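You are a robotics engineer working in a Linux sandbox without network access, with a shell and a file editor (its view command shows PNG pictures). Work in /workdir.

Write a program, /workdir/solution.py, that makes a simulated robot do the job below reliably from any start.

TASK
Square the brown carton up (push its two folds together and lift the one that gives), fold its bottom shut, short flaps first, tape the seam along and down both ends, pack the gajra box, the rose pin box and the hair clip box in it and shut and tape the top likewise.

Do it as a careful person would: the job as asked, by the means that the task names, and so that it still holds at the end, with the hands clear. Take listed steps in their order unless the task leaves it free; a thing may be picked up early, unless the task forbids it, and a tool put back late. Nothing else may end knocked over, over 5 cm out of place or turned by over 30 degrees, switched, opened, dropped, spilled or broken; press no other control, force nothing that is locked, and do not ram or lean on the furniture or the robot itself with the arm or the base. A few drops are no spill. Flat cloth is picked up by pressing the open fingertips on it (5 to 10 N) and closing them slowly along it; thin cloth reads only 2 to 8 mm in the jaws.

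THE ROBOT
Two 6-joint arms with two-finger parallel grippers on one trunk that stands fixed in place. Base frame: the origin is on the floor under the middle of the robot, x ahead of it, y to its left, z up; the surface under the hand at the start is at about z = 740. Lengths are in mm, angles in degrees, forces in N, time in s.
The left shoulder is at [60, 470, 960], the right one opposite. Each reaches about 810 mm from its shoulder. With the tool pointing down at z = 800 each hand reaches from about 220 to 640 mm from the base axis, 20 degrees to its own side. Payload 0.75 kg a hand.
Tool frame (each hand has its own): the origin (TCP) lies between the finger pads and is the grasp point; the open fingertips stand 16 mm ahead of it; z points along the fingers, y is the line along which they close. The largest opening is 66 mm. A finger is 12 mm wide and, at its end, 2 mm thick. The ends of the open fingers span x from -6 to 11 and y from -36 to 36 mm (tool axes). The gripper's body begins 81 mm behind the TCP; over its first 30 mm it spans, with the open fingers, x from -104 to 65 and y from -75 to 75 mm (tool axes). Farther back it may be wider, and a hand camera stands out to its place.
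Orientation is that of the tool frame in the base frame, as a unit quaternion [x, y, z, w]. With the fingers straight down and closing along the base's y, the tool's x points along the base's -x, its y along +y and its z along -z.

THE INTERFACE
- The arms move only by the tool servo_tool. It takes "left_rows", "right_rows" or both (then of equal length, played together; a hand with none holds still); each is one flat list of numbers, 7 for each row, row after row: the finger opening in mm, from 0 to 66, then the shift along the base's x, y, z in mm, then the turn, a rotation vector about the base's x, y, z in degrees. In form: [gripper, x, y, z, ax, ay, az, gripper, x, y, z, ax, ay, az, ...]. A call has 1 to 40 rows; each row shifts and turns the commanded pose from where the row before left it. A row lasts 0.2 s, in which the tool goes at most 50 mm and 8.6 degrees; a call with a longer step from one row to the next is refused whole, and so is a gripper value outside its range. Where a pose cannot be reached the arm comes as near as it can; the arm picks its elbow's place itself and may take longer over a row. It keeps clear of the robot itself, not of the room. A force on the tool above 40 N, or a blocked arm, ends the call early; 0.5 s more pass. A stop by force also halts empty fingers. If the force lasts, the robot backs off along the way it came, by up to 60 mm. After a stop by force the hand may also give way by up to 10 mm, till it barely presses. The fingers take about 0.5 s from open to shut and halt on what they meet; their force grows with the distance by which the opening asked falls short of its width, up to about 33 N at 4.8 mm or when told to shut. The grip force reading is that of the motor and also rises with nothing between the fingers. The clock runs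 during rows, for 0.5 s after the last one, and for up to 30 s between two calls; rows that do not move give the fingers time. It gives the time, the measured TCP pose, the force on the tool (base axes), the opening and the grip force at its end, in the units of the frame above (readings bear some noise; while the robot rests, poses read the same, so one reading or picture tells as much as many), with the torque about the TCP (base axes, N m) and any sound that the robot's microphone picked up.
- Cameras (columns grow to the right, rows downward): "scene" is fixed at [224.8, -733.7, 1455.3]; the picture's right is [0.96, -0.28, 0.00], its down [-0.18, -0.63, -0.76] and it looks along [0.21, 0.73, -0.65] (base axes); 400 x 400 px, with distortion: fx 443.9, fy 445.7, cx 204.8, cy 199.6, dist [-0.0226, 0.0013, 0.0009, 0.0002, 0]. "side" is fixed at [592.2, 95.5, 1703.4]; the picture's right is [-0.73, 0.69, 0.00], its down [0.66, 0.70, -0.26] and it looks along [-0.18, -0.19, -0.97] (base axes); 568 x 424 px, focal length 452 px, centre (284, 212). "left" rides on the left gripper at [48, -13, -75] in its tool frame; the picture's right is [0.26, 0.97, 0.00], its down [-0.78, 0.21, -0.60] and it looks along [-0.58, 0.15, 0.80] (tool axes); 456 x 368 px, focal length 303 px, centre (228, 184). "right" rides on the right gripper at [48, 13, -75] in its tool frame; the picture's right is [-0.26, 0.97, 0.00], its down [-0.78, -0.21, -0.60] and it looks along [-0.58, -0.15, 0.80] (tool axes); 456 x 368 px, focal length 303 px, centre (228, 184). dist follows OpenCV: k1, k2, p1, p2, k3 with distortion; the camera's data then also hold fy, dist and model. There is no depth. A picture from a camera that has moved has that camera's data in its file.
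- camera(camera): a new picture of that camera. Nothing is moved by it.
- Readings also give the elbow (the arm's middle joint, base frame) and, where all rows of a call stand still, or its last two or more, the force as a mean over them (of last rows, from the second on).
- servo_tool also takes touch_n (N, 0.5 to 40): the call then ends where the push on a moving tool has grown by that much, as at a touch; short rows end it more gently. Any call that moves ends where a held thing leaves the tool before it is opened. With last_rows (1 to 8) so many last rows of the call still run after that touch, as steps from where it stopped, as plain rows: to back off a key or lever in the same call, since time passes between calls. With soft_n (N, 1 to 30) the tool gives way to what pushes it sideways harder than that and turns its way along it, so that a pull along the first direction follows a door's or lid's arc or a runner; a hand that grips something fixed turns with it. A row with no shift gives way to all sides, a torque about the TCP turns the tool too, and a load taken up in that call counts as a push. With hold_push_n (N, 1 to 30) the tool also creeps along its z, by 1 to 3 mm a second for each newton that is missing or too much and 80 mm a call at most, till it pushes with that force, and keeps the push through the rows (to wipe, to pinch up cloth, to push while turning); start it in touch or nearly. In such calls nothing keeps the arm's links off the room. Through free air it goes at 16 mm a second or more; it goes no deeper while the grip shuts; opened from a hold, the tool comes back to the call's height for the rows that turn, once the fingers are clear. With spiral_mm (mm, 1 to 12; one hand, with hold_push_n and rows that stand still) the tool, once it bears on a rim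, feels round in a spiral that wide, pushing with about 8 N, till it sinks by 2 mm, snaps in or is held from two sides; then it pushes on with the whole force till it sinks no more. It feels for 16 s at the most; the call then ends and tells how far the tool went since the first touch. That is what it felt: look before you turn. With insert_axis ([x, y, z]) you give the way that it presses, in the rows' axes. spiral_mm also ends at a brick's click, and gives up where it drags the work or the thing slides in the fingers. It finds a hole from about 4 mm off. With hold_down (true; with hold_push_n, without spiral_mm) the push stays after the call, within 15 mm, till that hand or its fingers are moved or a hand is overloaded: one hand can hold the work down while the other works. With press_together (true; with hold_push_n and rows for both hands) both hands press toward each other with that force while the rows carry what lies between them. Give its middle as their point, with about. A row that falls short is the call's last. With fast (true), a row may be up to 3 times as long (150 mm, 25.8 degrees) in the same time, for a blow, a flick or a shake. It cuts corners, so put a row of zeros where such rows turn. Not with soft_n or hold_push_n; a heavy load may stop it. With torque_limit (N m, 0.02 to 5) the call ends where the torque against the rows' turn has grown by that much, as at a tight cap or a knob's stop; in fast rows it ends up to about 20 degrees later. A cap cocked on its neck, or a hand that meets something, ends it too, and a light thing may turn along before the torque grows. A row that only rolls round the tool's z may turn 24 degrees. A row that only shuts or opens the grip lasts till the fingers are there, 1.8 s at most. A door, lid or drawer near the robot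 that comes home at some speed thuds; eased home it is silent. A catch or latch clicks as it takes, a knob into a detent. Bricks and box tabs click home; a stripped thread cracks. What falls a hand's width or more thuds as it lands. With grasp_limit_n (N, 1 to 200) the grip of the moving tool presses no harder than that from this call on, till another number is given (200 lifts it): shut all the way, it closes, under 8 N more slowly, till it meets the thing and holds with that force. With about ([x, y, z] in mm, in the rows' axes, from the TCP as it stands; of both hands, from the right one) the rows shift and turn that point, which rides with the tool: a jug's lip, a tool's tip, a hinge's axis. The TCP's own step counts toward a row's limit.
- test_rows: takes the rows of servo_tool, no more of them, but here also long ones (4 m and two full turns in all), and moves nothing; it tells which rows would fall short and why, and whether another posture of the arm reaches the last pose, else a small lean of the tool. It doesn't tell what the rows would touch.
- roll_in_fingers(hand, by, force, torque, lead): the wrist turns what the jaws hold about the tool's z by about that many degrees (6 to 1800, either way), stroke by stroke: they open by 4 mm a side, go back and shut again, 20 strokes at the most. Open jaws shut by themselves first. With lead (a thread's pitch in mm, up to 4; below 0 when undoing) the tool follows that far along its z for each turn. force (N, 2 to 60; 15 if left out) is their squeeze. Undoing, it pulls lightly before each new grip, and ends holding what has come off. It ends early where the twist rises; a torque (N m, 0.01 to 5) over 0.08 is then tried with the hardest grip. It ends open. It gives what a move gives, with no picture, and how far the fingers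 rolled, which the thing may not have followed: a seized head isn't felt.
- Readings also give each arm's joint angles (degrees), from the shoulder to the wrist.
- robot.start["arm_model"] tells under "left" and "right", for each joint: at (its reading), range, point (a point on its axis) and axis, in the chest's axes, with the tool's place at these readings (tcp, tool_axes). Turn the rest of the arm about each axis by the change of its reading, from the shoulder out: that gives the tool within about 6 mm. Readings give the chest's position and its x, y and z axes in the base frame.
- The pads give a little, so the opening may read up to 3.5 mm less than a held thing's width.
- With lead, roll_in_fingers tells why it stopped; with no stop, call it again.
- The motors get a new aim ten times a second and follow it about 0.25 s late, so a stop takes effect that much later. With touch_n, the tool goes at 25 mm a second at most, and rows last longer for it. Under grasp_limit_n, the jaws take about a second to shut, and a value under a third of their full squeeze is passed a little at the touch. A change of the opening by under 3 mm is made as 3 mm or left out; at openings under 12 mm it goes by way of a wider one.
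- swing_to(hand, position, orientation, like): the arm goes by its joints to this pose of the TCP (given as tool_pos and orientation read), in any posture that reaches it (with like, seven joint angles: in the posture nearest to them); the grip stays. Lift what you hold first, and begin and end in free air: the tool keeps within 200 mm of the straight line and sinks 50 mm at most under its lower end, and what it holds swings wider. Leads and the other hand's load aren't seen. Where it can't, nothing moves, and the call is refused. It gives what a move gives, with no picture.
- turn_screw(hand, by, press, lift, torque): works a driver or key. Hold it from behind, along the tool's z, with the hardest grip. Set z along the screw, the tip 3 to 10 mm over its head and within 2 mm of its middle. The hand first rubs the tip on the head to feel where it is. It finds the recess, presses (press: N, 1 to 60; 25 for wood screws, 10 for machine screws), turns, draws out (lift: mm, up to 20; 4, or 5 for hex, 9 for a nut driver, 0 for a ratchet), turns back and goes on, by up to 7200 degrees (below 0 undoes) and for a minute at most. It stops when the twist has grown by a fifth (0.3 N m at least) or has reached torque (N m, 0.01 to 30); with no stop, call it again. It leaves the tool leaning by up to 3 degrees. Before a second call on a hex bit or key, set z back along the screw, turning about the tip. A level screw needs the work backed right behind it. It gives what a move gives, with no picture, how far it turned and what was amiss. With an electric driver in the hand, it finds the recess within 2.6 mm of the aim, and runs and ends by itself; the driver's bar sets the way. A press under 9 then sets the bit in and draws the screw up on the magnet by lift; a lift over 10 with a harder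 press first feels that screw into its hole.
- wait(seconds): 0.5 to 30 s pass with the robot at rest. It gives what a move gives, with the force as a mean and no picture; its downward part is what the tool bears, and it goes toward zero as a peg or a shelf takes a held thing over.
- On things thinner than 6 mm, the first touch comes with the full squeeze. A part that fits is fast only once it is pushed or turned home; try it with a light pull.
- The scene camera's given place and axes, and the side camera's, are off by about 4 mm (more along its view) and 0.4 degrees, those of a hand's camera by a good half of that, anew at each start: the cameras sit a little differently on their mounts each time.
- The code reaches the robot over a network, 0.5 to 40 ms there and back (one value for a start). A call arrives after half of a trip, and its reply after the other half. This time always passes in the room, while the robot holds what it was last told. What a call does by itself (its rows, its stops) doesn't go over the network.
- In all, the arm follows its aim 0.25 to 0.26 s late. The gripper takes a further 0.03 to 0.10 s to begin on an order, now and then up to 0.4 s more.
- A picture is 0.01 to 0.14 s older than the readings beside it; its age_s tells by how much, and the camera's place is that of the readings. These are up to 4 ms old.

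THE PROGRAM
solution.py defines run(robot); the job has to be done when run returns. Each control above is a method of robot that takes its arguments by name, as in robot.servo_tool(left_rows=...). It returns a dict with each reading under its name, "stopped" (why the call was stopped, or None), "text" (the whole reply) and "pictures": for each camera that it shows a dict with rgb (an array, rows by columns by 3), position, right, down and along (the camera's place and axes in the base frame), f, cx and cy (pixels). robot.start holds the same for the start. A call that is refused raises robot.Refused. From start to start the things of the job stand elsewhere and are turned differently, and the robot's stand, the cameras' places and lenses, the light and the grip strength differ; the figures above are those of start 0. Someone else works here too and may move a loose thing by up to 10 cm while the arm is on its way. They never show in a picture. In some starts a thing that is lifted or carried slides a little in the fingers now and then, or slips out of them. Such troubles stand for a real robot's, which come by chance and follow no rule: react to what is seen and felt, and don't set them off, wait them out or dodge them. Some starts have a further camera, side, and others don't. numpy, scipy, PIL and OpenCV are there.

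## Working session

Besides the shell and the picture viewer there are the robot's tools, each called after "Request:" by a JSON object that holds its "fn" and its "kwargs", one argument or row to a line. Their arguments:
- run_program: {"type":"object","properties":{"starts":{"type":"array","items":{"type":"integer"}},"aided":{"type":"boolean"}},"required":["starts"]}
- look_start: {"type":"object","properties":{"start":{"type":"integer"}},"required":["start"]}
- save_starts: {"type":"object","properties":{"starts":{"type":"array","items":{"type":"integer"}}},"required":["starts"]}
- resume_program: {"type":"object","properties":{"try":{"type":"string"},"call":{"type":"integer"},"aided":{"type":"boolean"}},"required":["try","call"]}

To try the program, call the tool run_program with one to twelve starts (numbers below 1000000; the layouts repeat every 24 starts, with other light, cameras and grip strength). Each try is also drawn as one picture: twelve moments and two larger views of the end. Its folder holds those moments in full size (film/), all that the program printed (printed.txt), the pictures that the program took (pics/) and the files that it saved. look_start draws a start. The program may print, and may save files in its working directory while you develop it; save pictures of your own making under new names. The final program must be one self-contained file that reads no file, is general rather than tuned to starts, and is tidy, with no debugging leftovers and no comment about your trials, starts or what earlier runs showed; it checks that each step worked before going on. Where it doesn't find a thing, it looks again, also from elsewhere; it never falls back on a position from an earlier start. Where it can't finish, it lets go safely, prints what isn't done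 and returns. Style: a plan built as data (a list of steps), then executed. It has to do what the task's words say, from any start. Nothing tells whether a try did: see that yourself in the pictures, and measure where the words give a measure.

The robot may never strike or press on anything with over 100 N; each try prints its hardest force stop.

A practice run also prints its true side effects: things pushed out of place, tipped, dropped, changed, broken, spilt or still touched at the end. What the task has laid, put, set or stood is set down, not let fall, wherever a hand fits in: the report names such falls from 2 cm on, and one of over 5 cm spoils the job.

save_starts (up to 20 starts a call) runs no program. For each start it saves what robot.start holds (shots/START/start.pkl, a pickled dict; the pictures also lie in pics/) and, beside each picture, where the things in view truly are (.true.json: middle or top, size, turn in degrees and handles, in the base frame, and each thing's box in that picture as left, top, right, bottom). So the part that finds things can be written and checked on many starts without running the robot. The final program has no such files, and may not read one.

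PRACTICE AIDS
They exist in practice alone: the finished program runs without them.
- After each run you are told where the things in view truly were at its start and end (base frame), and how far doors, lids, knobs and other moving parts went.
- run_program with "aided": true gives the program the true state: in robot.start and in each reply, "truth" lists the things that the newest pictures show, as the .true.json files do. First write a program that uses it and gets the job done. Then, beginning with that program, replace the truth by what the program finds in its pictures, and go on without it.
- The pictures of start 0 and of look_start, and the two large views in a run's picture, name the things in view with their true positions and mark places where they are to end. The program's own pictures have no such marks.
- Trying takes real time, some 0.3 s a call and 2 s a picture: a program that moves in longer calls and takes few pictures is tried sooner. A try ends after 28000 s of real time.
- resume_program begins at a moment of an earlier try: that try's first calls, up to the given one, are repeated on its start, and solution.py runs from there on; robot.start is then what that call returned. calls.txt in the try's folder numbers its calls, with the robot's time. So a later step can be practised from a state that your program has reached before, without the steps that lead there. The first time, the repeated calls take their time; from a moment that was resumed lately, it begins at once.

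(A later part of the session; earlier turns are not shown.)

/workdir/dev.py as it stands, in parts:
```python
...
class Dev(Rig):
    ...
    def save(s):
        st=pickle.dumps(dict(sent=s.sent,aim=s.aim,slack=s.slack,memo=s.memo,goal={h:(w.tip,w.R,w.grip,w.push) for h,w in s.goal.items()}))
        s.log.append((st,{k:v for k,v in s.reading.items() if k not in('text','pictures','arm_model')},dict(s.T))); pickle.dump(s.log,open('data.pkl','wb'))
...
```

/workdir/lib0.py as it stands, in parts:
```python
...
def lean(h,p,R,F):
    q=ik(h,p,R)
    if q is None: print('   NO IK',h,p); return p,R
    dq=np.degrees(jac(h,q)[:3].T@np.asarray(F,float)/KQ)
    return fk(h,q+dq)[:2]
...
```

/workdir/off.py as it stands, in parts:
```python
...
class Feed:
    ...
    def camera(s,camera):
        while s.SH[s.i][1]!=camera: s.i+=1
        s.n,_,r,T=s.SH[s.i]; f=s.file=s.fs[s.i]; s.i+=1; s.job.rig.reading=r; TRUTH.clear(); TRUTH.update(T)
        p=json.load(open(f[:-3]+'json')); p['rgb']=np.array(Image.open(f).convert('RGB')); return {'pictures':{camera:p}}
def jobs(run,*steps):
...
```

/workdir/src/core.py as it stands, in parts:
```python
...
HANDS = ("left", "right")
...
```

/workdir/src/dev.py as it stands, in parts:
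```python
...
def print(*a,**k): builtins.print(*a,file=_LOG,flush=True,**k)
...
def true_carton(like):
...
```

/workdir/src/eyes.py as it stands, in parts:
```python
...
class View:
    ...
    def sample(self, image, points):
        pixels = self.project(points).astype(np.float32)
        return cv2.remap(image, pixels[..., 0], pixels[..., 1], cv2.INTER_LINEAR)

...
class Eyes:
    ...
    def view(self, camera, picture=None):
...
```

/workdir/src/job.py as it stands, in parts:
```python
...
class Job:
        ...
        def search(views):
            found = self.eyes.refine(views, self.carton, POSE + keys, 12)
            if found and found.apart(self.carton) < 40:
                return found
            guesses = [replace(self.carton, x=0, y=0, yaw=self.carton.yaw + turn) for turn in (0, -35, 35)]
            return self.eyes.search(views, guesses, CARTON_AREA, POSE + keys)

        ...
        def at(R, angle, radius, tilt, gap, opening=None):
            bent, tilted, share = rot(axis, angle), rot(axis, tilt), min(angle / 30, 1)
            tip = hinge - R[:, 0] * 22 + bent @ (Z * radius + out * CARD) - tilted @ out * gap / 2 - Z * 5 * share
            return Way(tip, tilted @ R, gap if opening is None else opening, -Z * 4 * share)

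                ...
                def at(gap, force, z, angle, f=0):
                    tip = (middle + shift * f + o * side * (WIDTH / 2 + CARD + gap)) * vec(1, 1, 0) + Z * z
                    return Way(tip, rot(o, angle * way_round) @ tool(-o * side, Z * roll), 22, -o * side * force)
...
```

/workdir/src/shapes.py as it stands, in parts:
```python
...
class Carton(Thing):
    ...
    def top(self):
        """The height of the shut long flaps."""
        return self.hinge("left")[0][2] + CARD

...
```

View /workdir/m.png

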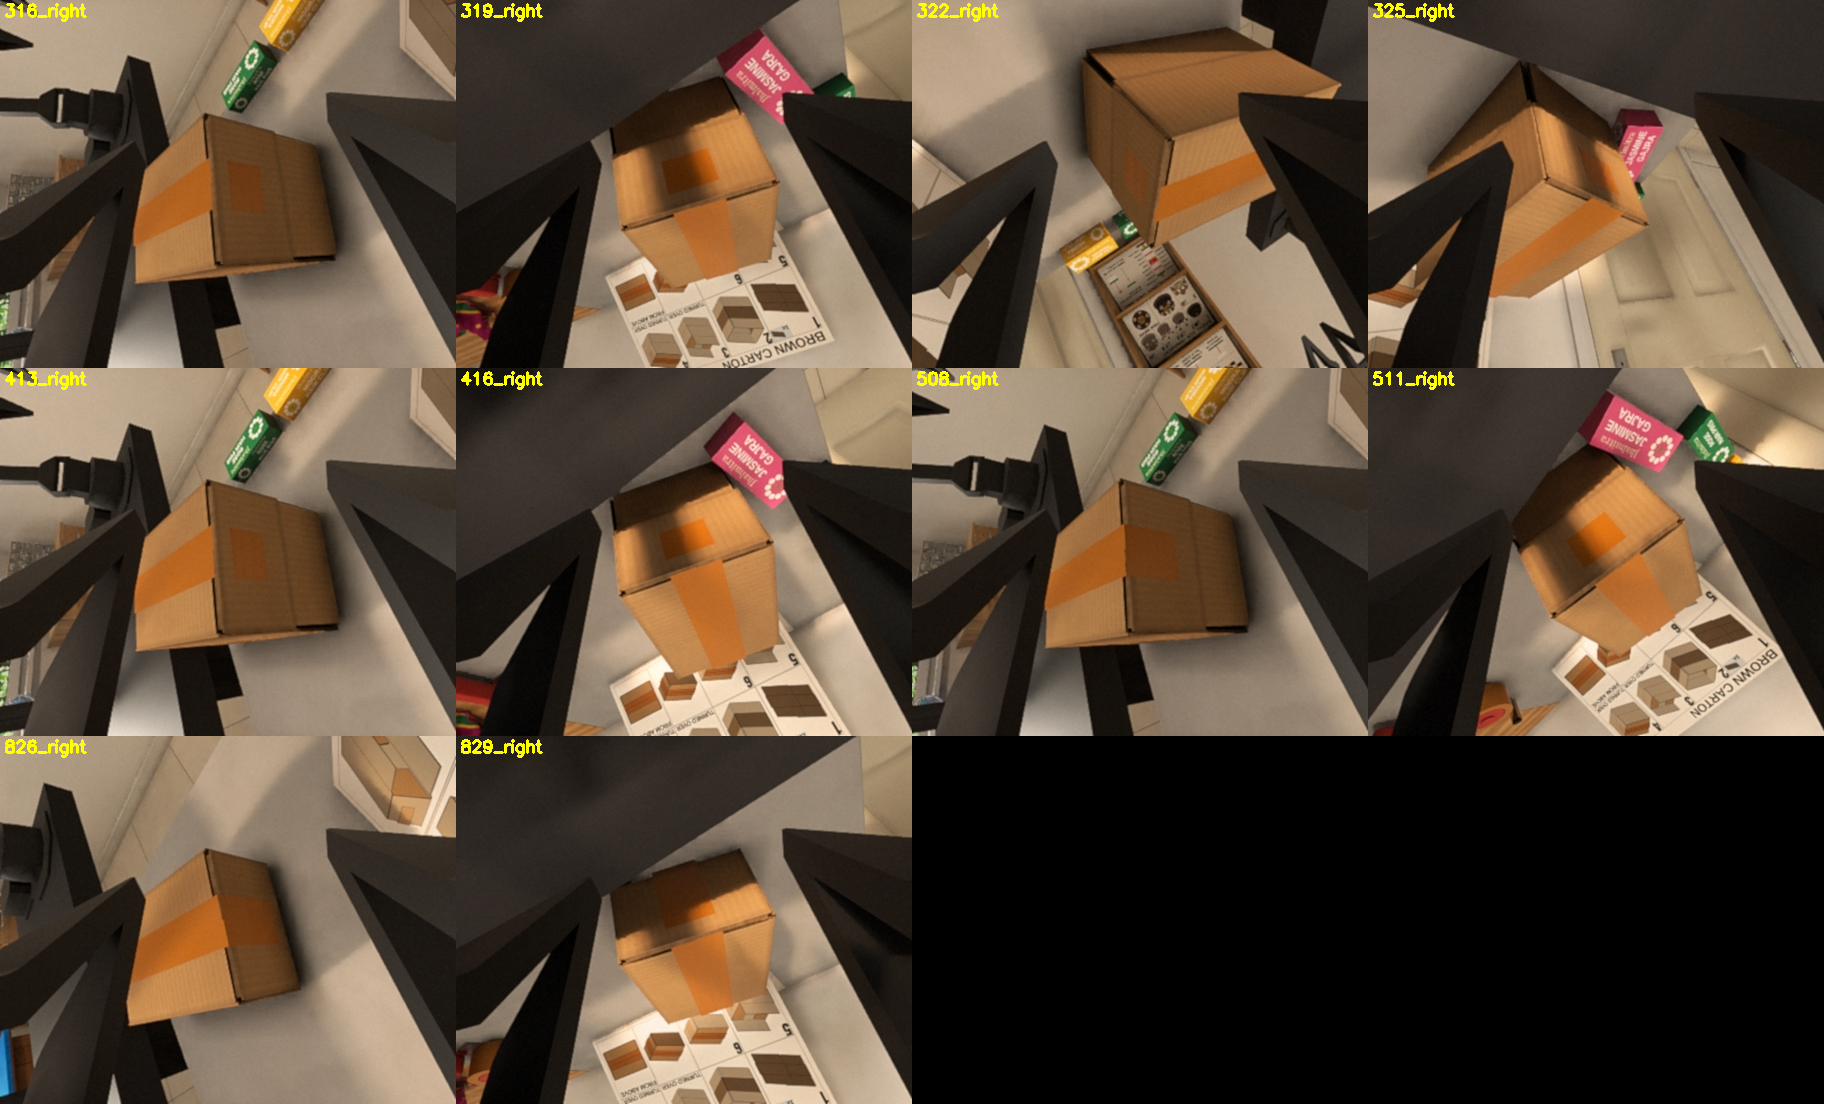

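```bash
cd /workdir && cat off.py; cat t46.py; sed -n 1,73p src/eyes.py
```

```text
"""offline replay of a run's pictures: jobs(run,step) yields (job, feed)"""
import pickle,sys,glob,json,zlib,os,builtins
from PIL import Image
exec(''.join(open(f'/workdir/src/{f}.py').read() for f in('head','core','shapes','eyes','moves','job','main')))
_d=open('/workdir/src/dev.py').read(); TRUTH={}
exec(_d[_d.index('def true_carton'):_d.index('def status')]); exec(_d[_d.index('def flat'):_d.index('def run(')])
np.set_printoptions(precision=0,suppress=True,linewidth=200)
class Feed:
    Refused=KeyError
    def __init__(s,d):
        s.SN,s.SH=pickle.load(open(d+'/data.pkl','rb')); fs=sorted((f for f in glob.glob(d+'/pics/*.png')),key=lambda f:int(os.path.basename(f).split('_')[0]))
        cams=[c for _,c,_,_ in s.SH]; names=[f.split('_')[-1][:-4] for f in fs]
        k=[i for i in range(len(fs)) if names[i:i+len(cams)]==cams][-1]; s.fs=fs[k:k+len(cams)]; s.i=0
    def seek(s,n): s.i=[i for i,x in enumerate(s.SH) if x[0]>n][0]
    def camera(s,camera):
        while s.SH[s.i][1]!=camera: s.i+=1
        s.n,_,r,T=s.SH[s.i]; f=s.file=s.fs[s.i]; s.i+=1; s.job.rig.reading=r; TRUTH.clear(); TRUTH.update(T)
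        p=json.load(open(f[:-3]+'json')); p['rgb']=np.array(Image.open(f).convert('RGB')); return {'pictures':{camera:p}}
def jobs(run,*steps):
    for d in sorted(glob.glob(f'/workdir/runs/{run}'+'*'*('start' not in run)),key=lambda d:(d.split('_start')[0],int(d.split('start')[1]))):
        feed=Feed(d)
        for j,(i,t,n,st) in enumerate(feed.SN):
            if i in steps:
                job=unflat(pickle.loads(zlib.decompress(st))[0]); job.eyes.rig=job.rig; upgrade(job); job.rig.robot=feed; feed.job=job
                feed.end=feed.SN[j+1][2] if j+1<len(feed.SN) else 1e9
                try: feed.seek(n)
                except IndexError: continue
                yield f"{d.split('/')[-1].replace('start','')}/{i}",job,feed
exec(open('off.py').read())
rows={}
for tag,job,feed in jobs(sys.argv[1],14,31):
    i=max(k for k,x in enumerate(feed.SH) if x[0]<=feed.end and x[1]=='side'); feed.i=i; ims=[]
    for v in job.eyes.views():
        c=true_carton(job.carton); g=c.at(z=0)+floor_grid(c.yaw+90,np.arange(-60,60,1.5),np.arange(-120,120,1.5),c.top())
        ims.append(v.sample(v.lens['rgb'],g))
    im=np.hstack(ims); cv2.putText(im,tag[4:],(2,10),0,.4,(255,255,255)); rows[tag]=im
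L=list(rows.values()); L+=[L[0]*0]*(-len(L)%4)
Image.fromarray(np.vstack([np.hstack(L[i:i+4]) for i in range(0,len(L),4)])).save('m.png')

# ---------------------------------------------------------------- seeing

# hue of (log R/G, log G/B), how far it may stray either way, and the least saturation
COLOURS = {"carton": (56, 15, 0.22), "gajra box": (-25, 17, 0.2), "hair clip box": (84, 13, 0.35),
           "rose pin box": (152, 30, 0.16), "red": (5, 13, 0.5), "tape": (56, 16, 0.5)}
POSE = ("x", "y", "yaw")
PLATE = np.array([quad(vec(x, y, 830), X * 60, Y * 100) for x in (112, -8) for y in range(-600, 601, 200)])


class View:
    """A picture with its camera."""

    def __init__(self, camera, picture, q=None):
        self.camera, self.lens, self.q = camera, picture, q
        self.place(np.zeros(6))
        self.log = np.log(cv2.GaussianBlur(picture["rgb"].astype(np.float32), (0, 0), 0.6) + 6)
        self.clear = np.ones(self.log.shape[:2], np.float32)
        self.white, self.doubt = np.zeros(3, np.float32), {}

    def place(self, mount, zero=None):
        """Corrects the camera's pose by a shift and a turn on its mount, and by its arm's zero errors."""
        axes = vec(*(self.lens[key] for key in ("right", "down", "along")))
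        self.origin, self.axes = self.lens["position"] + mount[:3] @ axes, rmat(mount[3:]) @ axes
        if zero is not None:
            (read, A), (true, B) = (chain(self.camera, q)[:2] for q in (self.q, self.q + zero))
            self.origin, self.axes = true + B @ A.T @ (self.origin - read), self.axes @ A @ B.T

    def project(self, points):
        p = (points - self.origin) @ self.axes.T
        p = p[..., :2] / np.maximum(p[..., 2:], 8)
        r2 = np.minimum((p**2).sum(axis=-1, keepdims=True), 1)
        p = p * (1 + self.lens.get("dist", [0])[0] * r2)
        return p * (self.lens["f"], self.lens.get("fy", self.lens["f"])) + (self.lens["cx"] - 0.5, self.lens["cy"] - 0.5)

    def sample(self, image, points):
        pixels = self.project(points).astype(np.float32)
        return cv2.remap(image, pixels[..., 0], pixels[..., 1], cv2.INTER_LINEAR)

    def outline(self, faces, corner=(0, 0), shape=None, zoom=1):
        """The mask of these faces in the picture, or in an enlarged window of it."""
        mask = np.zeros(shape or self.clear.shape, np.uint8)
        for face in np.rint(((self.project(faces) - corner + 0.5) * zoom - 0.5) * 16).astype(np.int32):
            cv2.fillConvexPoly(mask, face, 1, shift=4)
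        return mask

    def hide(self, points, radius):
        """Leaves out what balls round these points cover."""
        for pixel, depth in zip(self.project(points), (points - self.origin) @ self.axes[2]):
            if depth > radius:
                cv2.circle(self.clear, tuple(pixel.astype(int).tolist()), int(self.lens["f"] * radius / depth + 1), 0, -1)

    def hide_arm(self, hand, q, opening):
        tip, R, places, _ = chain(hand, q)
        for a, b, radius in ((places[0] - Z * 110, places[0], 70), (places[0], places[2], 60),
                             (places[2], places[3], 45), (places[3], tip - R[:, 2] * 110, 42)):
            self.hide(np.linspace(a, b, 10), radius)
        points = tip + hand_points(opening) @ R.T
        self.hide(points[:30], 12)
        self.hide(points[30:], 24)

    def evidence(self, colour):
        """For each pixel, from 1 where it has this colour to -1 where it has not; 0 where it tells nothing."""
        hue, stray, least = COLOURS[colour]
        r, g, b = np.moveaxis(self.log - self.white, 2, 0)
        along, across = (r - g) * cos(hue) + (g - b) * sin(hue), (g - b) * cos(hue) - (r - g) * sin(hue)
        bright = r if colour == "red" else (r + g + b) / 3 * (colour in BOXES)
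        least = least * np.clip(1 - 2 * bright, 0.5, 1)
        match = np.minimum((along - least) / (0.5 * least), (along * sin(stray) + 0.03 - np.abs(across)) / 0.05)
        glare = ((self.log.max(axis=2) > np.log(250)) | (bright > 0.3)) & (match < 0)
        known = self.clear * ~glare * ~self.doubt.get(colour, np.False_)
        return (np.clip(match, -1, 1) * known).astype(np.float32)
```

```bash
cd /workdir && cat > t47.py <<'E'
exec(open('off.py').read())
# unrolled end walls from the right hand's pictures
rows=[]; S=1.0
for tag,job,feed in jobs(sys.argv[1],15,33):
    ks=[k for k,x in enumerate(feed.SH) if k>=feed.i and x[0]<=feed.end and x[1]=='right']; ims=[]
    for k,end in zip(ks[:2],(-1,1)):
        feed.i=k; feed.camera('right'); feed.i=k
        job.rig.q={h:job.rig.read_joints(h) if hasattr(job.rig,'read_joints') else job.rig.q[h] for h in HANDS}
        v=job.eyes.view('right'); c=true_carton(job.carton)
        a=np.arange(-50,50,S); d=np.arange(-20,80,S)
        g=np.array([[c.at(end*(103.5+min(dd,0)),aa,c.top()-max(dd,0)) for aa in a] for dd in d])
        im=v.sample(v.lens['rgb'],g).astype(float); im=np.clip(im*150/np.median(im[25:,:,0]),0,255).astype(np.uint8)
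        for m in range(20,100,10): im[m,:4]=255
        ims.append(im)
    if len(ims)<2: continue
    im=np.hstack(ims+[ims[0][:,:6]*0]); im=np.vstack([im[:12]*0,im]); cv2.putText(im,tag[4:],(2,10),0,.4,(255,255,255)); rows.append(im)
L=rows; L+=[L[0]*0]*(-len(L)%8)
Image.fromarray(np.vstack([np.hstack(L[i:i+8]) for i in range(0,len(L),8)])).save('m.png')
E
grep -n "def view" -A22 src/eyes.py | head -60; python3 t47.py 123
```

```text
164:    def view(self, camera, picture=None):
165-        picture = picture or self.rig.robot.camera(camera=camera)["pictures"][camera]
166-        view = View(camera, picture, self.rig.read_angles(camera) if camera in HANDS else None)
167-        view.place(self.mount[camera], self.rig.zero.get(camera))
168-        for hand in HANDS:
169-            if camera != hand:
170-                view.hide_arm(hand, self.rig.angles(hand), self.rig.width(hand))
171-        view.clear[view.outline(PLATE) > 0] = 0
172-        if camera not in self.white:
173-            grid = floor_grid(0, np.arange(260, 620, 6), np.arange(-520, 160, 6))
174-            colours = view.sample(view.log, grid)[view.sample(view.clear, grid) > 0.9]
175-            grey = colours[(np.ptp(colours, axis=1) < 0.3) & (colours.mean(axis=1) > np.log(85))]
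176-            self.white[camera] = np.median(grey, axis=0) if len(grey) > 30 else np.full(3, 5, np.float32)
177-        view.white = self.white[camera]
178-        self.distrust(view)
179-        if camera in HANDS:
180-            brightest, grey = view.log.max(axis=2), np.ptp(view.log - view.white, axis=2) < 0.45
181-            view.clear[brightest < view.log.mean() - np.where(grey, 0.3, 0.8)] = 0
182-        return view
183-
184-    def distrust(self, view):
185-        """Marks where a view shows other things in the colours that are looked for."""
186-        view.doubt = dict.fromkeys((*BOXES, "tape"), view.outline(self.decoys) > 0)
--
194:    def views(self):
195-        return [self.view(camera) for camera in self.fixed]
196-
197-    def find_leaflet(self, views):
198-        """Finds the pattern of its paper, which is brighter than the table."""
199-        along, across, up = np.arange(470, 760, 3.0), np.arange(-620, 280, 8.0), np.arange(-30, 296, 12.0)
200-        blank = np.float32(Leaflet.is_blank(np.arange(-30, 31) * 8, up[:, None]))
201-        papers = [np.clip(((view.log - view.white).min(axis=2) - 0.14) / 0.08, -1, 1) * view.clear for view in views]
202-        found = []
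203-        for yaw in range(-12, 13, 2):
204-            grid, slope = floor_grid(yaw, along, across), Leaflet(0, 0, yaw).axes()[:, 2]
205-            score = sum(cv2.matchTemplate(view.sample(paper, grid + slope * height), row[None], cv2.TM_CCORR)
206-                        for height, row in zip(up, blank - blank.mean()) for view, paper in zip(views, papers))
207-            i, j = np.unravel_index(score.argmax(), score.shape)
208-            found.append((score.max(), *grid[i, j + 30, :2], yaw))
209-        return Leaflet(*max(found)[1:])
210-
211-    def find_edge(self, views, yaw, along, across, things, faint=0):
212-        """How far toward yaw the table's top goes or, with only faint edges in sight, how far it can be seen."""
213-        grid, strength, seen = floor_grid(yaw, along, across), 0, 0
214-        bare = np.all([block.distance(grid) > 22 for thing in things for block in thing.blocks()], axis=0)
215-        for view in views:
216-            layers = np.dstack([view.log, view.clear * (np.ptp(view.log - view.white, axis=2) < 0.35)])
```

View /workdir/m.png

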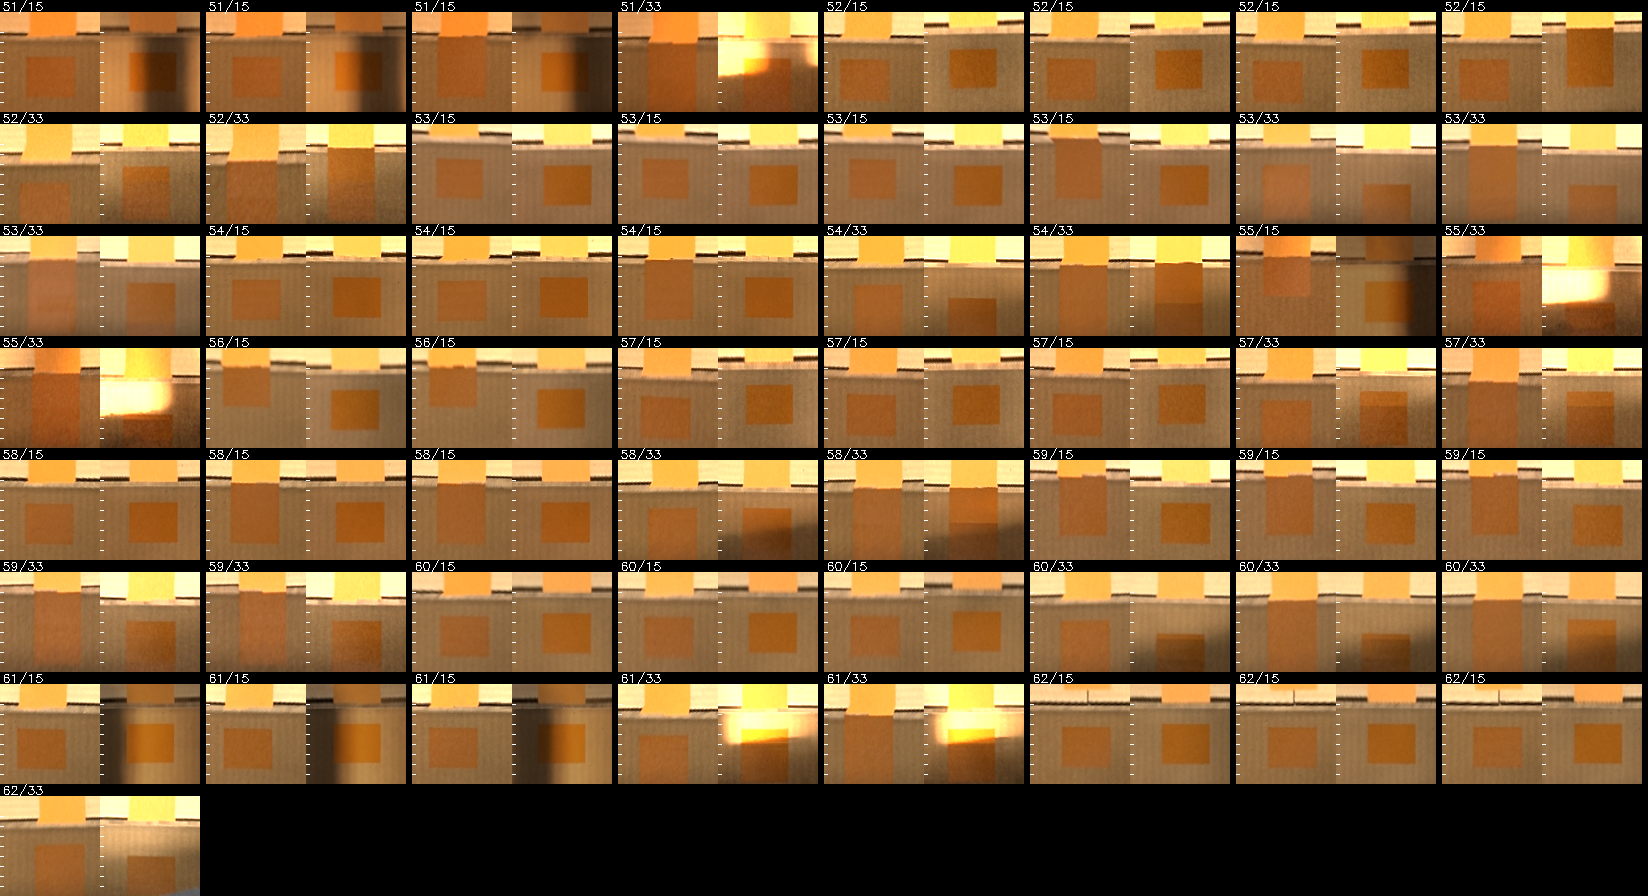

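```bash
cd /workdir
cp -r src bak/s123; grep -c "rip, rip" runs/123_start5[1-4]/trace.txt; grep -n "rips" src/core.py
cat > t48.py <<'E'
import re,sys,glob
for d in sorted(glob.glob(f'runs/{sys.argv[1]}_*')):
    if sys.argv[2:] and d.split('start')[1] not in sys.argv[2:]: continue
    out=[]
    for l in open(d+'/trace.txt'):
        w=l.split()
        if w[1].startswith(('press','sweep')):
            m=re.search(r'R\[.*? g(\d+).*roller\[(.*?)\] lean(-?\d+).*in\[.*?\](.*)',l)
            if not m: out.append('?'); continue
            a,s,h=[float(x) for x in m[2].split()]
            if not out: out=[f"{d[-2:]}/{w[0]} {'near' if a>0 else 'far '} s{s:.0f}"]
            out.append(f"{abs(a):.0f},{h:.0f},g{m[1]}"+m[4].strip().replace('rip','R').replace('snap','S').replace(', ',''))
        elif out: print(' '.join(out)); out=[]
E
python3 t48.py 123 51 53 55 56 58 59 60
```

```text
runs/123_start51/trace.txt:4
runs/123_start52/trace.txt:2
runs/123_start53/trace.txt:5
runs/123_start54/trace.txt:0
185:        self.relaxed, self.rips, self.stop = set(), 0, ""
192:        self.rips += reply.get("heard", "").count("rip")
51/13 far  s-2 115,-23,g22 115,-20,g22R 116,-40,g22 116,-45,g23R
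51/13 near s-8 117,-24,g22 117,-26,g22 116,-27,g22 116,-34,g22R 116,-58,g22R
51/13 far  s11 115,-23,g22 114,-22,g22R 115,-38,g22 115,-41,g23R
51/13 far  s10 115,-22,g22 116,-19,g22R 115,-34,g22R
51/31 far  s-8 114,-30,g22 116,-25,g22R 116,-40,g22R
51/31 near s-11 117,-29,g22 118,-30,g22 116,-31,g22R 116,-55,g22RSR
53/13 far  s-1 116,-27,g22 115,-22,g22 116,-22,g23 116,-24,g24R 115,-43,g24R
53/13 near s19 117,-29,g22 117,-32,g22 119,-42,g23 118,-47,g24 117,-50,g26 117,-51,g29 118,-52,g29 118,-52,g29 118,-52,g29
53/13 near s37 118,-34,g22 119,-34,g22 118,-35,g23 118,-42,g24 116,-49,g25 117,-52,g27 117,-48,g29 117,-48,g29 117,-46,g29
53/13 near s-10 126,-38,g22 123,-38,g22 118,-34,g22 117,-36,g22 117,-40,g22 116,-50,g24 117,-57,g26 117,-55,g29 116,-54,g29
53/13 near s-8 117,-26,g22 117,-27,g22 116,-26,g22 117,-36,g23 116,-40,g24 116,-43,g26R 117,-73,g27 117,-74,g29 118,-28,g29R
53/13 near s-3 117,-29,g22 117,-25,g22 116,-26,g22 116,-33,g23 117,-41,g24 117,-45,g26R 116,-71,g26 117,-75,g29 116,-34,g30R
53/13 near s-6 116,-27,g22 116,-24,g22 116,-25,g22 116,-29,g22 116,-42,g24R 116,-67,g24 117,-72,g26 117,-32,g28R
53/13 far  s5 115,-28,g22 116,-22,g22 116,-20,g23 114,-19,g24R 115,-36,g24 114,-46,g25R
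53/31 far  s-6 114,-34,g22 115,-29,g22 114,-29,g23 115,-31,g24R 115,-50,g24R
53/31 near s21 117,-36,g22 116,-43,g23 117,-50,g24 116,-54,g26 116,-56,g28 116,-57,g28 116,-58,g28 117,-63,g29 117,-63,g29
53/31 near s34 116,-39,g23 117,-38,g23 117,-45,g24 117,-52,g25 117,-54,g27 116,-55,g29 116,-55,g29 116,-56,g29 116,-55,g29
53/31 near s-14 119,-43,g22 119,-42,g22 118,-41,g22 117,-42,g22 117,-55,g24 117,-58,g26R 116,-85,g26R
53/31 far  s4 114,-24,g22 115,-19,g22 114,-18,g23 116,-19,g24R 114,-35,g24R
53/31 near s15 117,-32,g22 118,-29,g22 118,-33,g22 117,-40,g23 116,-45,g24 118,-50,g26 117,-57,g29 116,-57,g29 116,-55,g29
53/31 near s5 118,-48,g22 119,-40,g22 116,-38,g22 117,-40,g22 116,-59,g24 116,-63,g26 116,-64,g29 116,-62,g29 114,-62,g29
53/31 near s-10 117,-38,g21 118,-38,g21 117,-40,g22 116,-45,g23 116,-58,g24 116,-63,g26R 116,-89,g26R
53/31 near s-3 116,-28,g22 116,-24,g22 117,-25,g22 117,-35,g23 118,-43,g25R 118,-72,g25RSR
55/13 far  s9 114,-20,g22 114,-20,g22R 115,-36,g22R
55/13 near s-3 117,-17,g22 117,-19,g22 118,-27,g22 117,-39,g23R 117,-62,g23R
55/31 far  s-11 113,-33,g22 114,-29,g22 117,-31,g24R 116,-50,g24R
55/31 near s-13 116,-31,g22 116,-44,g23 117,-52,g24R 117,-73,g24SR
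55/31 far  s8 115,-27,g22 114,-22,g22 115,-20,g23R 116,-36,g23 115,-42,g23R
56/13 far  s-10 117,-27,g19 117,-21,g19 117,-22,g20R 115,-39,g21R
56/13 near s-11 115,-29,g19 116,-28,g19 117,-30,g19R 116,-52,g19R
56/13 far  s4 117,-26,g19 116,-21,g19 116,-20,g20R 116,-38,g20R
56/13 near s0 117,-27,g19 116,-26,g19 115,-26,g19R 116,-49,g19R
56/13 far  s15 116,-28,g20 115,-23,g20 115,-19,g20 115,-18,g21R 114,-35,g21R
56/13 near s1 117,-24,g20 119,-25,g20 117,-33,g21 117,-38,g22 118,-47,g23R 117,-69,g24 117,-74,g26 117,-20,g28R
58/13 far  s6 116,-22,g22 116,-21,g22R 116,-37,g22 115,-46,g22R
58/13 near s-15 116,-18,g22 116,-24,g22 115,-34,g22R 116,-58,g22R
58/13 far  s25 115,-30,g22 116,-24,g22 115,-22,g22 115,-21,g23 116,-20,g24 116,-19,g25 116,-18,g26 115,-18,g27 114,-16,g28
58/13 far  s38 115,-26,g22 114,-20,g22 114,-18,g23 113,-17,g24 116,-18,g25 116,-18,g26 114,-22,g27 117,-24,g28 115,-23,g28
58/13 far  s9 114,-26,g22 115,-20,g22R 114,-36,g22 116,-41,g22R
58/13 near s-2 119,-30,g22 117,-29,g22 117,-29,g22R 115,-52,g22 116,-60,g22 115,-31,g24R
58/13 near s-0 116,-23,g22 116,-23,g22 116,-25,g22R 118,-49,g22R
58/31 far  s-2 115,-30,g22 115,-27,g22R 114,-41,g22 114,-47,g23R
58/31 near s1 117,-33,g22 116,-32,g22 116,-32,g22R 116,-59,g22RSR
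58/31 far  s12 116,-24,g22 117,-19,g22R 115,-33,g22R
58/31 near s-2 117,-24,g22 116,-23,g22 117,-25,g22R 117,-49,g22R
59/13 far  s7 115,-27,g22 116,-24,g22 114,-18,g23 116,-18,g24R 115,-41,g24RR
59/13 near s-2 119,-26,g22 118,-26,g22 117,-39,g23 117,-44,g25R 118,-66,g25 116,-67,g27 115,-29,g29R
59/13 near s-6 117,-23,g22 117,-23,g22 119,-26,g22R 117,-47,g22R
59/13 near s-4 119,-23,g22 118,-23,g22 117,-30,g23R 117,-54,g23R
59/31 far  s-6 114,-30,g22 114,-26,g22 115,-22,g23R 114,-45,g23R
59/31 near s12 118,-30,g22 117,-44,g23 117,-41,g23R 116,-65,g24RSR
59/31 near s-4 117,-30,g22 116,-26,g22 116,-25,g22 117,-30,g22R 116,-54,g22 116,-63,g23RSR
60/13 far  s7 115,-30,g22 116,-23,g22 116,-23,g23 116,-26,g24 114,-26,g25R 114,-41,g26R
60/13 near s16 117,-32,g22 116,-35,g22 117,-44,g23 118,-50,g25 117,-52,g27 119,-55,g30 116,-53,g30 118,-53,g30 118,-53,g30
60/13 near s29 118,-35,g22 117,-33,g22 116,-43,g23 118,-48,g24 117,-52,g27 119,-54,g30 117,-53,g30 118,-54,g30 118,-53,g30
60/13 near s5 117,-32,g22 117,-33,g22 117,-44,g23 117,-47,g25 116,-51,g27R 117,-73,g27 117,-78,g30 117,-37,g30R
60/13 far  s11 115,-31,g22 116,-28,g22 116,-25,g23 116,-23,g23 115,-22,g24R 114,-41,g25 115,-52,g26R
60/13 near s24 118,-30,g22 117,-37,g23 117,-45,g24 115,-50,g26 116,-50,g29 117,-50,g29 116,-50,g29 116,-51,g29 116,-51,g29
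60/13 near s27 118,-30,g22 119,-30,g22 118,-41,g23 117,-45,g25 118,-47,g27 117,-50,g29 118,-49,g29 119,-49,g29 118,-48,g29
60/13 near s-15 117,-24,g21 115,-24,g21 117,-33,g22 115,-41,g23 116,-47,g24 116,-53,g26 117,-54,g30 118,-54,g30 117,-53,g30
60/13 near s-8 117,-30,g22 116,-32,g22 117,-33,g22 116,-38,g23 116,-46,g25R 118,-68,g26 118,-73,g28 117,-37,g29R
60/13 far  s8 115,-30,g22 115,-25,g22 116,-26,g23 115,-25,g24 115,-26,g25R 116,-43,g25R
60/13 near s19 116,-31,g22 116,-35,g22 117,-45,g23 117,-50,g25 116,-51,g27 117,-51,g30 117,-50,g30 116,-50,g30 116,-50,g30
60/13 near s25 119,-32,g22 117,-30,g22 118,-38,g23 116,-46,g25 117,-47,g27 118,-49,g29 117,-48,g29 117,-49,g29 117,-49,g30
60/13 near s4 117,-32,g22 118,-31,g22 118,-40,g23 116,-46,g24 118,-49,g26 116,-55,g28R 117,-75,g28 117,-79,g28 116,-40,g29R
60/31 far  s-2 115,-35,g22 115,-29,g22 117,-31,g23 115,-31,g24R 115,-48,g24R
60/31 near s12 117,-37,g22 116,-48,g23 117,-52,g24 116,-52,g26R 117,-77,g27SR
60/31 far  s9 115,-28,g22 115,-22,g22 116,-23,g23 114,-22,g24R 114,-40,g24R
60/31 near s16 116,-34,g22 116,-32,g22 115,-37,g23 117,-47,g24 116,-50,g26R 117,-73,g26SR
60/31 near s-3 116,-29,g22 116,-24,g22 117,-28,g22 117,-35,g23 116,-44,g24R 115,-67,g24 115,-71,g26SR
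```

```bash
cd /workdir && cat > t49.py <<'E'
import re,sys,glob
# roller path with sounds
for d in sorted(glob.glob(f'runs/{sys.argv[1]}_start{sys.argv[2]}')):
    out=[];last=None
    for l in open(d+'/trace.txt'):
        w=l.split()
        m=re.search(r'R\[(.*?)\] e\[(.*?)\] F\[(.*?)\] g(\d+).*roller\[(.*?)\] lean(-?\d+).*in\[(.*?)\](.*)',l)
        if not m or (sys.argv[3:] and w[0] not in sys.argv[3:]): continue
        a,s,h=[float(x) for x in m[5].split()]
        if abs(s)>60: continue
        n=w[1].split('<')[0]+'<'+w[1].split('<')[-1][-4:]
        if n!=last: out.append(f'\n{w[0]} {n}:'); last=n
        out.append(f"({a:.0f},{s:.0f},{h:.0f} l{m[6]} g{m[4]})"+m[8].strip().replace('rip','R').replace('snap','S').replace(', ',''))
    print(' '.join(out))
E
python3 t49.py 123 51 30 31; python3 t49.py 123 54 30 31 | head -22; grep -E "^31 press" runs/123_start51/trace.txt | cut -c1-260
```

```text
30 glide<seam: (-59,-22,63 l14 g22) 
30 aim_gun<seam: (-63,-22,50 l15 g22) (-63,-3,34 l14 g22) 
30 roll<_top: (-3,3,42 l11 g22) (-2,1,7 l11 g22) (-2,5,6 l12 g22)R (-5,5,6 l12 g22) (-3,6,6 l12 g22) (-38,-3,5 l-1 g22)RR (-60,-2,5 l-1 g22)R (-86,-4,5 l-1 g22)R (-116,-15,-11 l-0 g22) (-106,-12,45 l-1 g22) 
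30 roll<seam: (-142,-15,52 l-6 g22) 
30 tack_seam<run: (-146,-16,52 l-6 g22) 
30 glide<go: (-146,-16,52 l-6 g22) (-146,-16,52 l-6 g22) 
30 tack_seam<run: (-147,-16,52 l-6 g22) 
31 roll<_top: (-40,-6,36 l10 g22) (-40,0,5 l11 g22) (-43,5,5 l12 g22)SR (-43,5,5 l12 g22) (-17,5,5 l24 g22)RR (8,4,5 l24 g22)R (32,5,5 l24 g22)R (59,5,5 l24 g22)R (82,3,5 l24 g22)R (115,-3,-2 l24 g22)R (104,-8,35 l23 g22) 
31 roll<wall: (-136,-6,36 l-0 g22)S 
31 roll_wall<aped: (-133,-7,-21 l-12 g22) 
31 press<wall: (-114,-8,-30 l-12 g22) (-116,-7,-25 l-13 g22)R (-116,-5,-40 l-13 g22)R 
31 roll<wall: (-140,-2,-24 l-11 g22) (1,2,49 l15 g22)S (132,-11,36 l60 g22) 
31 roll_wall<aped: (134,-11,-25 l59 g22) 
31 press<wall: (117,-11,-29 l59 g22) (118,-6,-30 l58 g22) (116,-5,-31 l57 g22)R (116,-5,-55 l56 g22)RSR 
31 roll<wall: (137,-11,-33 l57 g22) (9,-11,50 l11 g22)S

30 glide<seam: (-59,-25,68 l14 g22) 
30 aim_gun<seam: (-60,-22,53 l15 g22) (-61,-5,33 l15 g22) 
30 roll<_top: (-5,-1,42 l12 g22) (-6,-1,6 l12 g22) (-6,-0,5 l12 g22)R (-5,1,5 l12 g22) (-6,1,4 l12 g22) (-30,-4,5 l-2 g22)R (-28,-4,6 l-4 g22) (-46,-5,5 l-5 g23)R (-67,-8,6 l-6 g23)R (-88,-8,5 l-8 g24)R (-103,-3,41 l-0 g22) 
30 roll<seam: (-140,-5,44 l-6 g22) 
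30 tack_seam<run: (-143,-5,44 l-6 g22) 
30 glide<go: (-143,-5,44 l-6 g22) (-143,-5,44 l-6 g22) 
30 tack_seam<run: (-143,-5,44 l-6 g22) 
31 roll<_top: (-44,1,27 l11 g22) (-46,4,5 l12 g22)R (-46,4,5 l12 g22) (-20,6,5 l24 g22)R (1,8,5 l25 g22)R (29,6,5 l25 g22)R (56,6,5 l25 g22)R (79,5,5 l25 g22)R (115,-3,-6 l24 g22)R (106,-5,27 l22 g22) 
31 roll<wall: (-137,-0,33 l-1 g22)S 
31 roll_wall<aped: (-134,3,-24 l-12 g22) 
31 press<wall: (-115,-3,-30 l-12 g22) (-114,-1,-28 l-12 g22) (-116,4,-30 l-9 g24)R (-115,5,-45 l-8 g24) (-114,9,-56 l-8 g25)RSR 
31 roll<wall: (-134,18,-30 l-11 g22) (-2,18,39 l15 g22)S (118,2,28 l61 g22) 
31 roll_wall<aped: (120,2,-33 l59 g22) 
31 press<wall: (117,4,-49 l55 g23) (118,3,-58 l51 g24)R (118,5,-77 l51 g24) (116,6,-79 l51 g26)R 
31 roll<wall: (153,-4,-72 l45 g26) (10,-3,35 l10 g23)SR 
30 glide<seam: (-63,-34,63 l14 g22) 
30 aim_gun<seam: (-66,-34,49 l14 g22) (-66,-3,32 l15 g22) 
30 roll<seam: (-141,-3,58 l-5 g22) 
30 tack_seam<run: (-144,-2,57 l-5 g22) 
30 glide<go: (-144,-2,57 l-5 g22) (-144,-2,57 l-5 g22) 
30 tack_seam<run: (-141,-2,58 l-6 g22) 
31 press<roll_wall [1776|755] L[388 41 840] e[-3 3 -1] F[3 0 24] g50 lag45 R[557 -55 981] e[ 9 -10 -5] F[7 1 -6] g22 lag43 T 372,-10,161 sh91 f90,90,90,90 roller[-114. -8. -30.] lean-12 sw-2 tw2 rel[-0. 1. 1.] in[-183. 36. -20.]  
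31 press<roll_wall [1777|756] L[388 41 840] e[-3 3 -1] F[2 -2 25] g50 lag45 R[560 -57 987] e[18 -19 -3] F[8 0 -8] g22 lag49 T 372,-10,161 sh91 f90,90,90,90 roller[-116. -7. -25.] lean-13 sw-1 tw3 rel[0. 0. -1.] in[-183. 36. -20.] rip 
31 press<roll_wall [1779|757] L[388 41 840] e[-3 3 -1] F[2 -2 25] g50 lag45 R[560 -56 972] e[19 -18 7] F[4 -2 -2] g22 lag36 T 372,-10,161 sh91 f90,90,90,90 roller[-116. -5. -40.] lean-13 sw-1 tw4 rel[0. 1. -1.] in[-183. 36. -20.] rip 
31 press<roll_wall [1796|765] L[388 42 840] e[-3 3 -1] F[2 -2 23] g50 lag45 R[138 90 935] e[-5 -2 -1] F[-2 3 -6] g22 lag27 T 372,-10,161 sh91 f90,90,90,90 roller[117. -11. -29.] lean59 sw-2 tw2 rel[-0. -0. 1.] in[-181. 34. -25.]  
31 press<roll_wall [1797|766] L[388 42 840] e[-3 3 -1] F[2 -1 24] g50 lag45 R[140 91 936] e[-13 0 -1] F[-3 3 -7] g22 lag29 T 372,-10,161 sh91 f90,90,90,90 roller[118. -6. -30.] lean58 sw-1 tw0 rel[0. -1. 2.] in[-180. 35. -25.]  
31 press<roll_wall [1798|767] L[388 42 840] e[-3 3 -1] F[3 -1 24] g50 lag45 R[143 90 938] e[-23 1 1] F[-6 4 -7] g22 lag32 T 372,-10,161 sh91 f90,90,90,90 roller[116. -5. -31.] lean57 sw-0 tw-0 rel[0. -0. 2.] in[-181. 35. -25.] rip 
31 press<roll_wall [1800|768] L[388 42 840] e[-3 3 -1] F[2 -1 24] g50 lag45 R[145 89 915] e[-21 1 3] F[-5 -1 -2] g22 lag25 T 372,-10,161 sh91 f90,90,90,90 roller[116. -5. -55.] lean56 sw-0 tw-0 rel[-0. -0. 3.] in[-181. 35. -25.] rip, snap, rip 
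```

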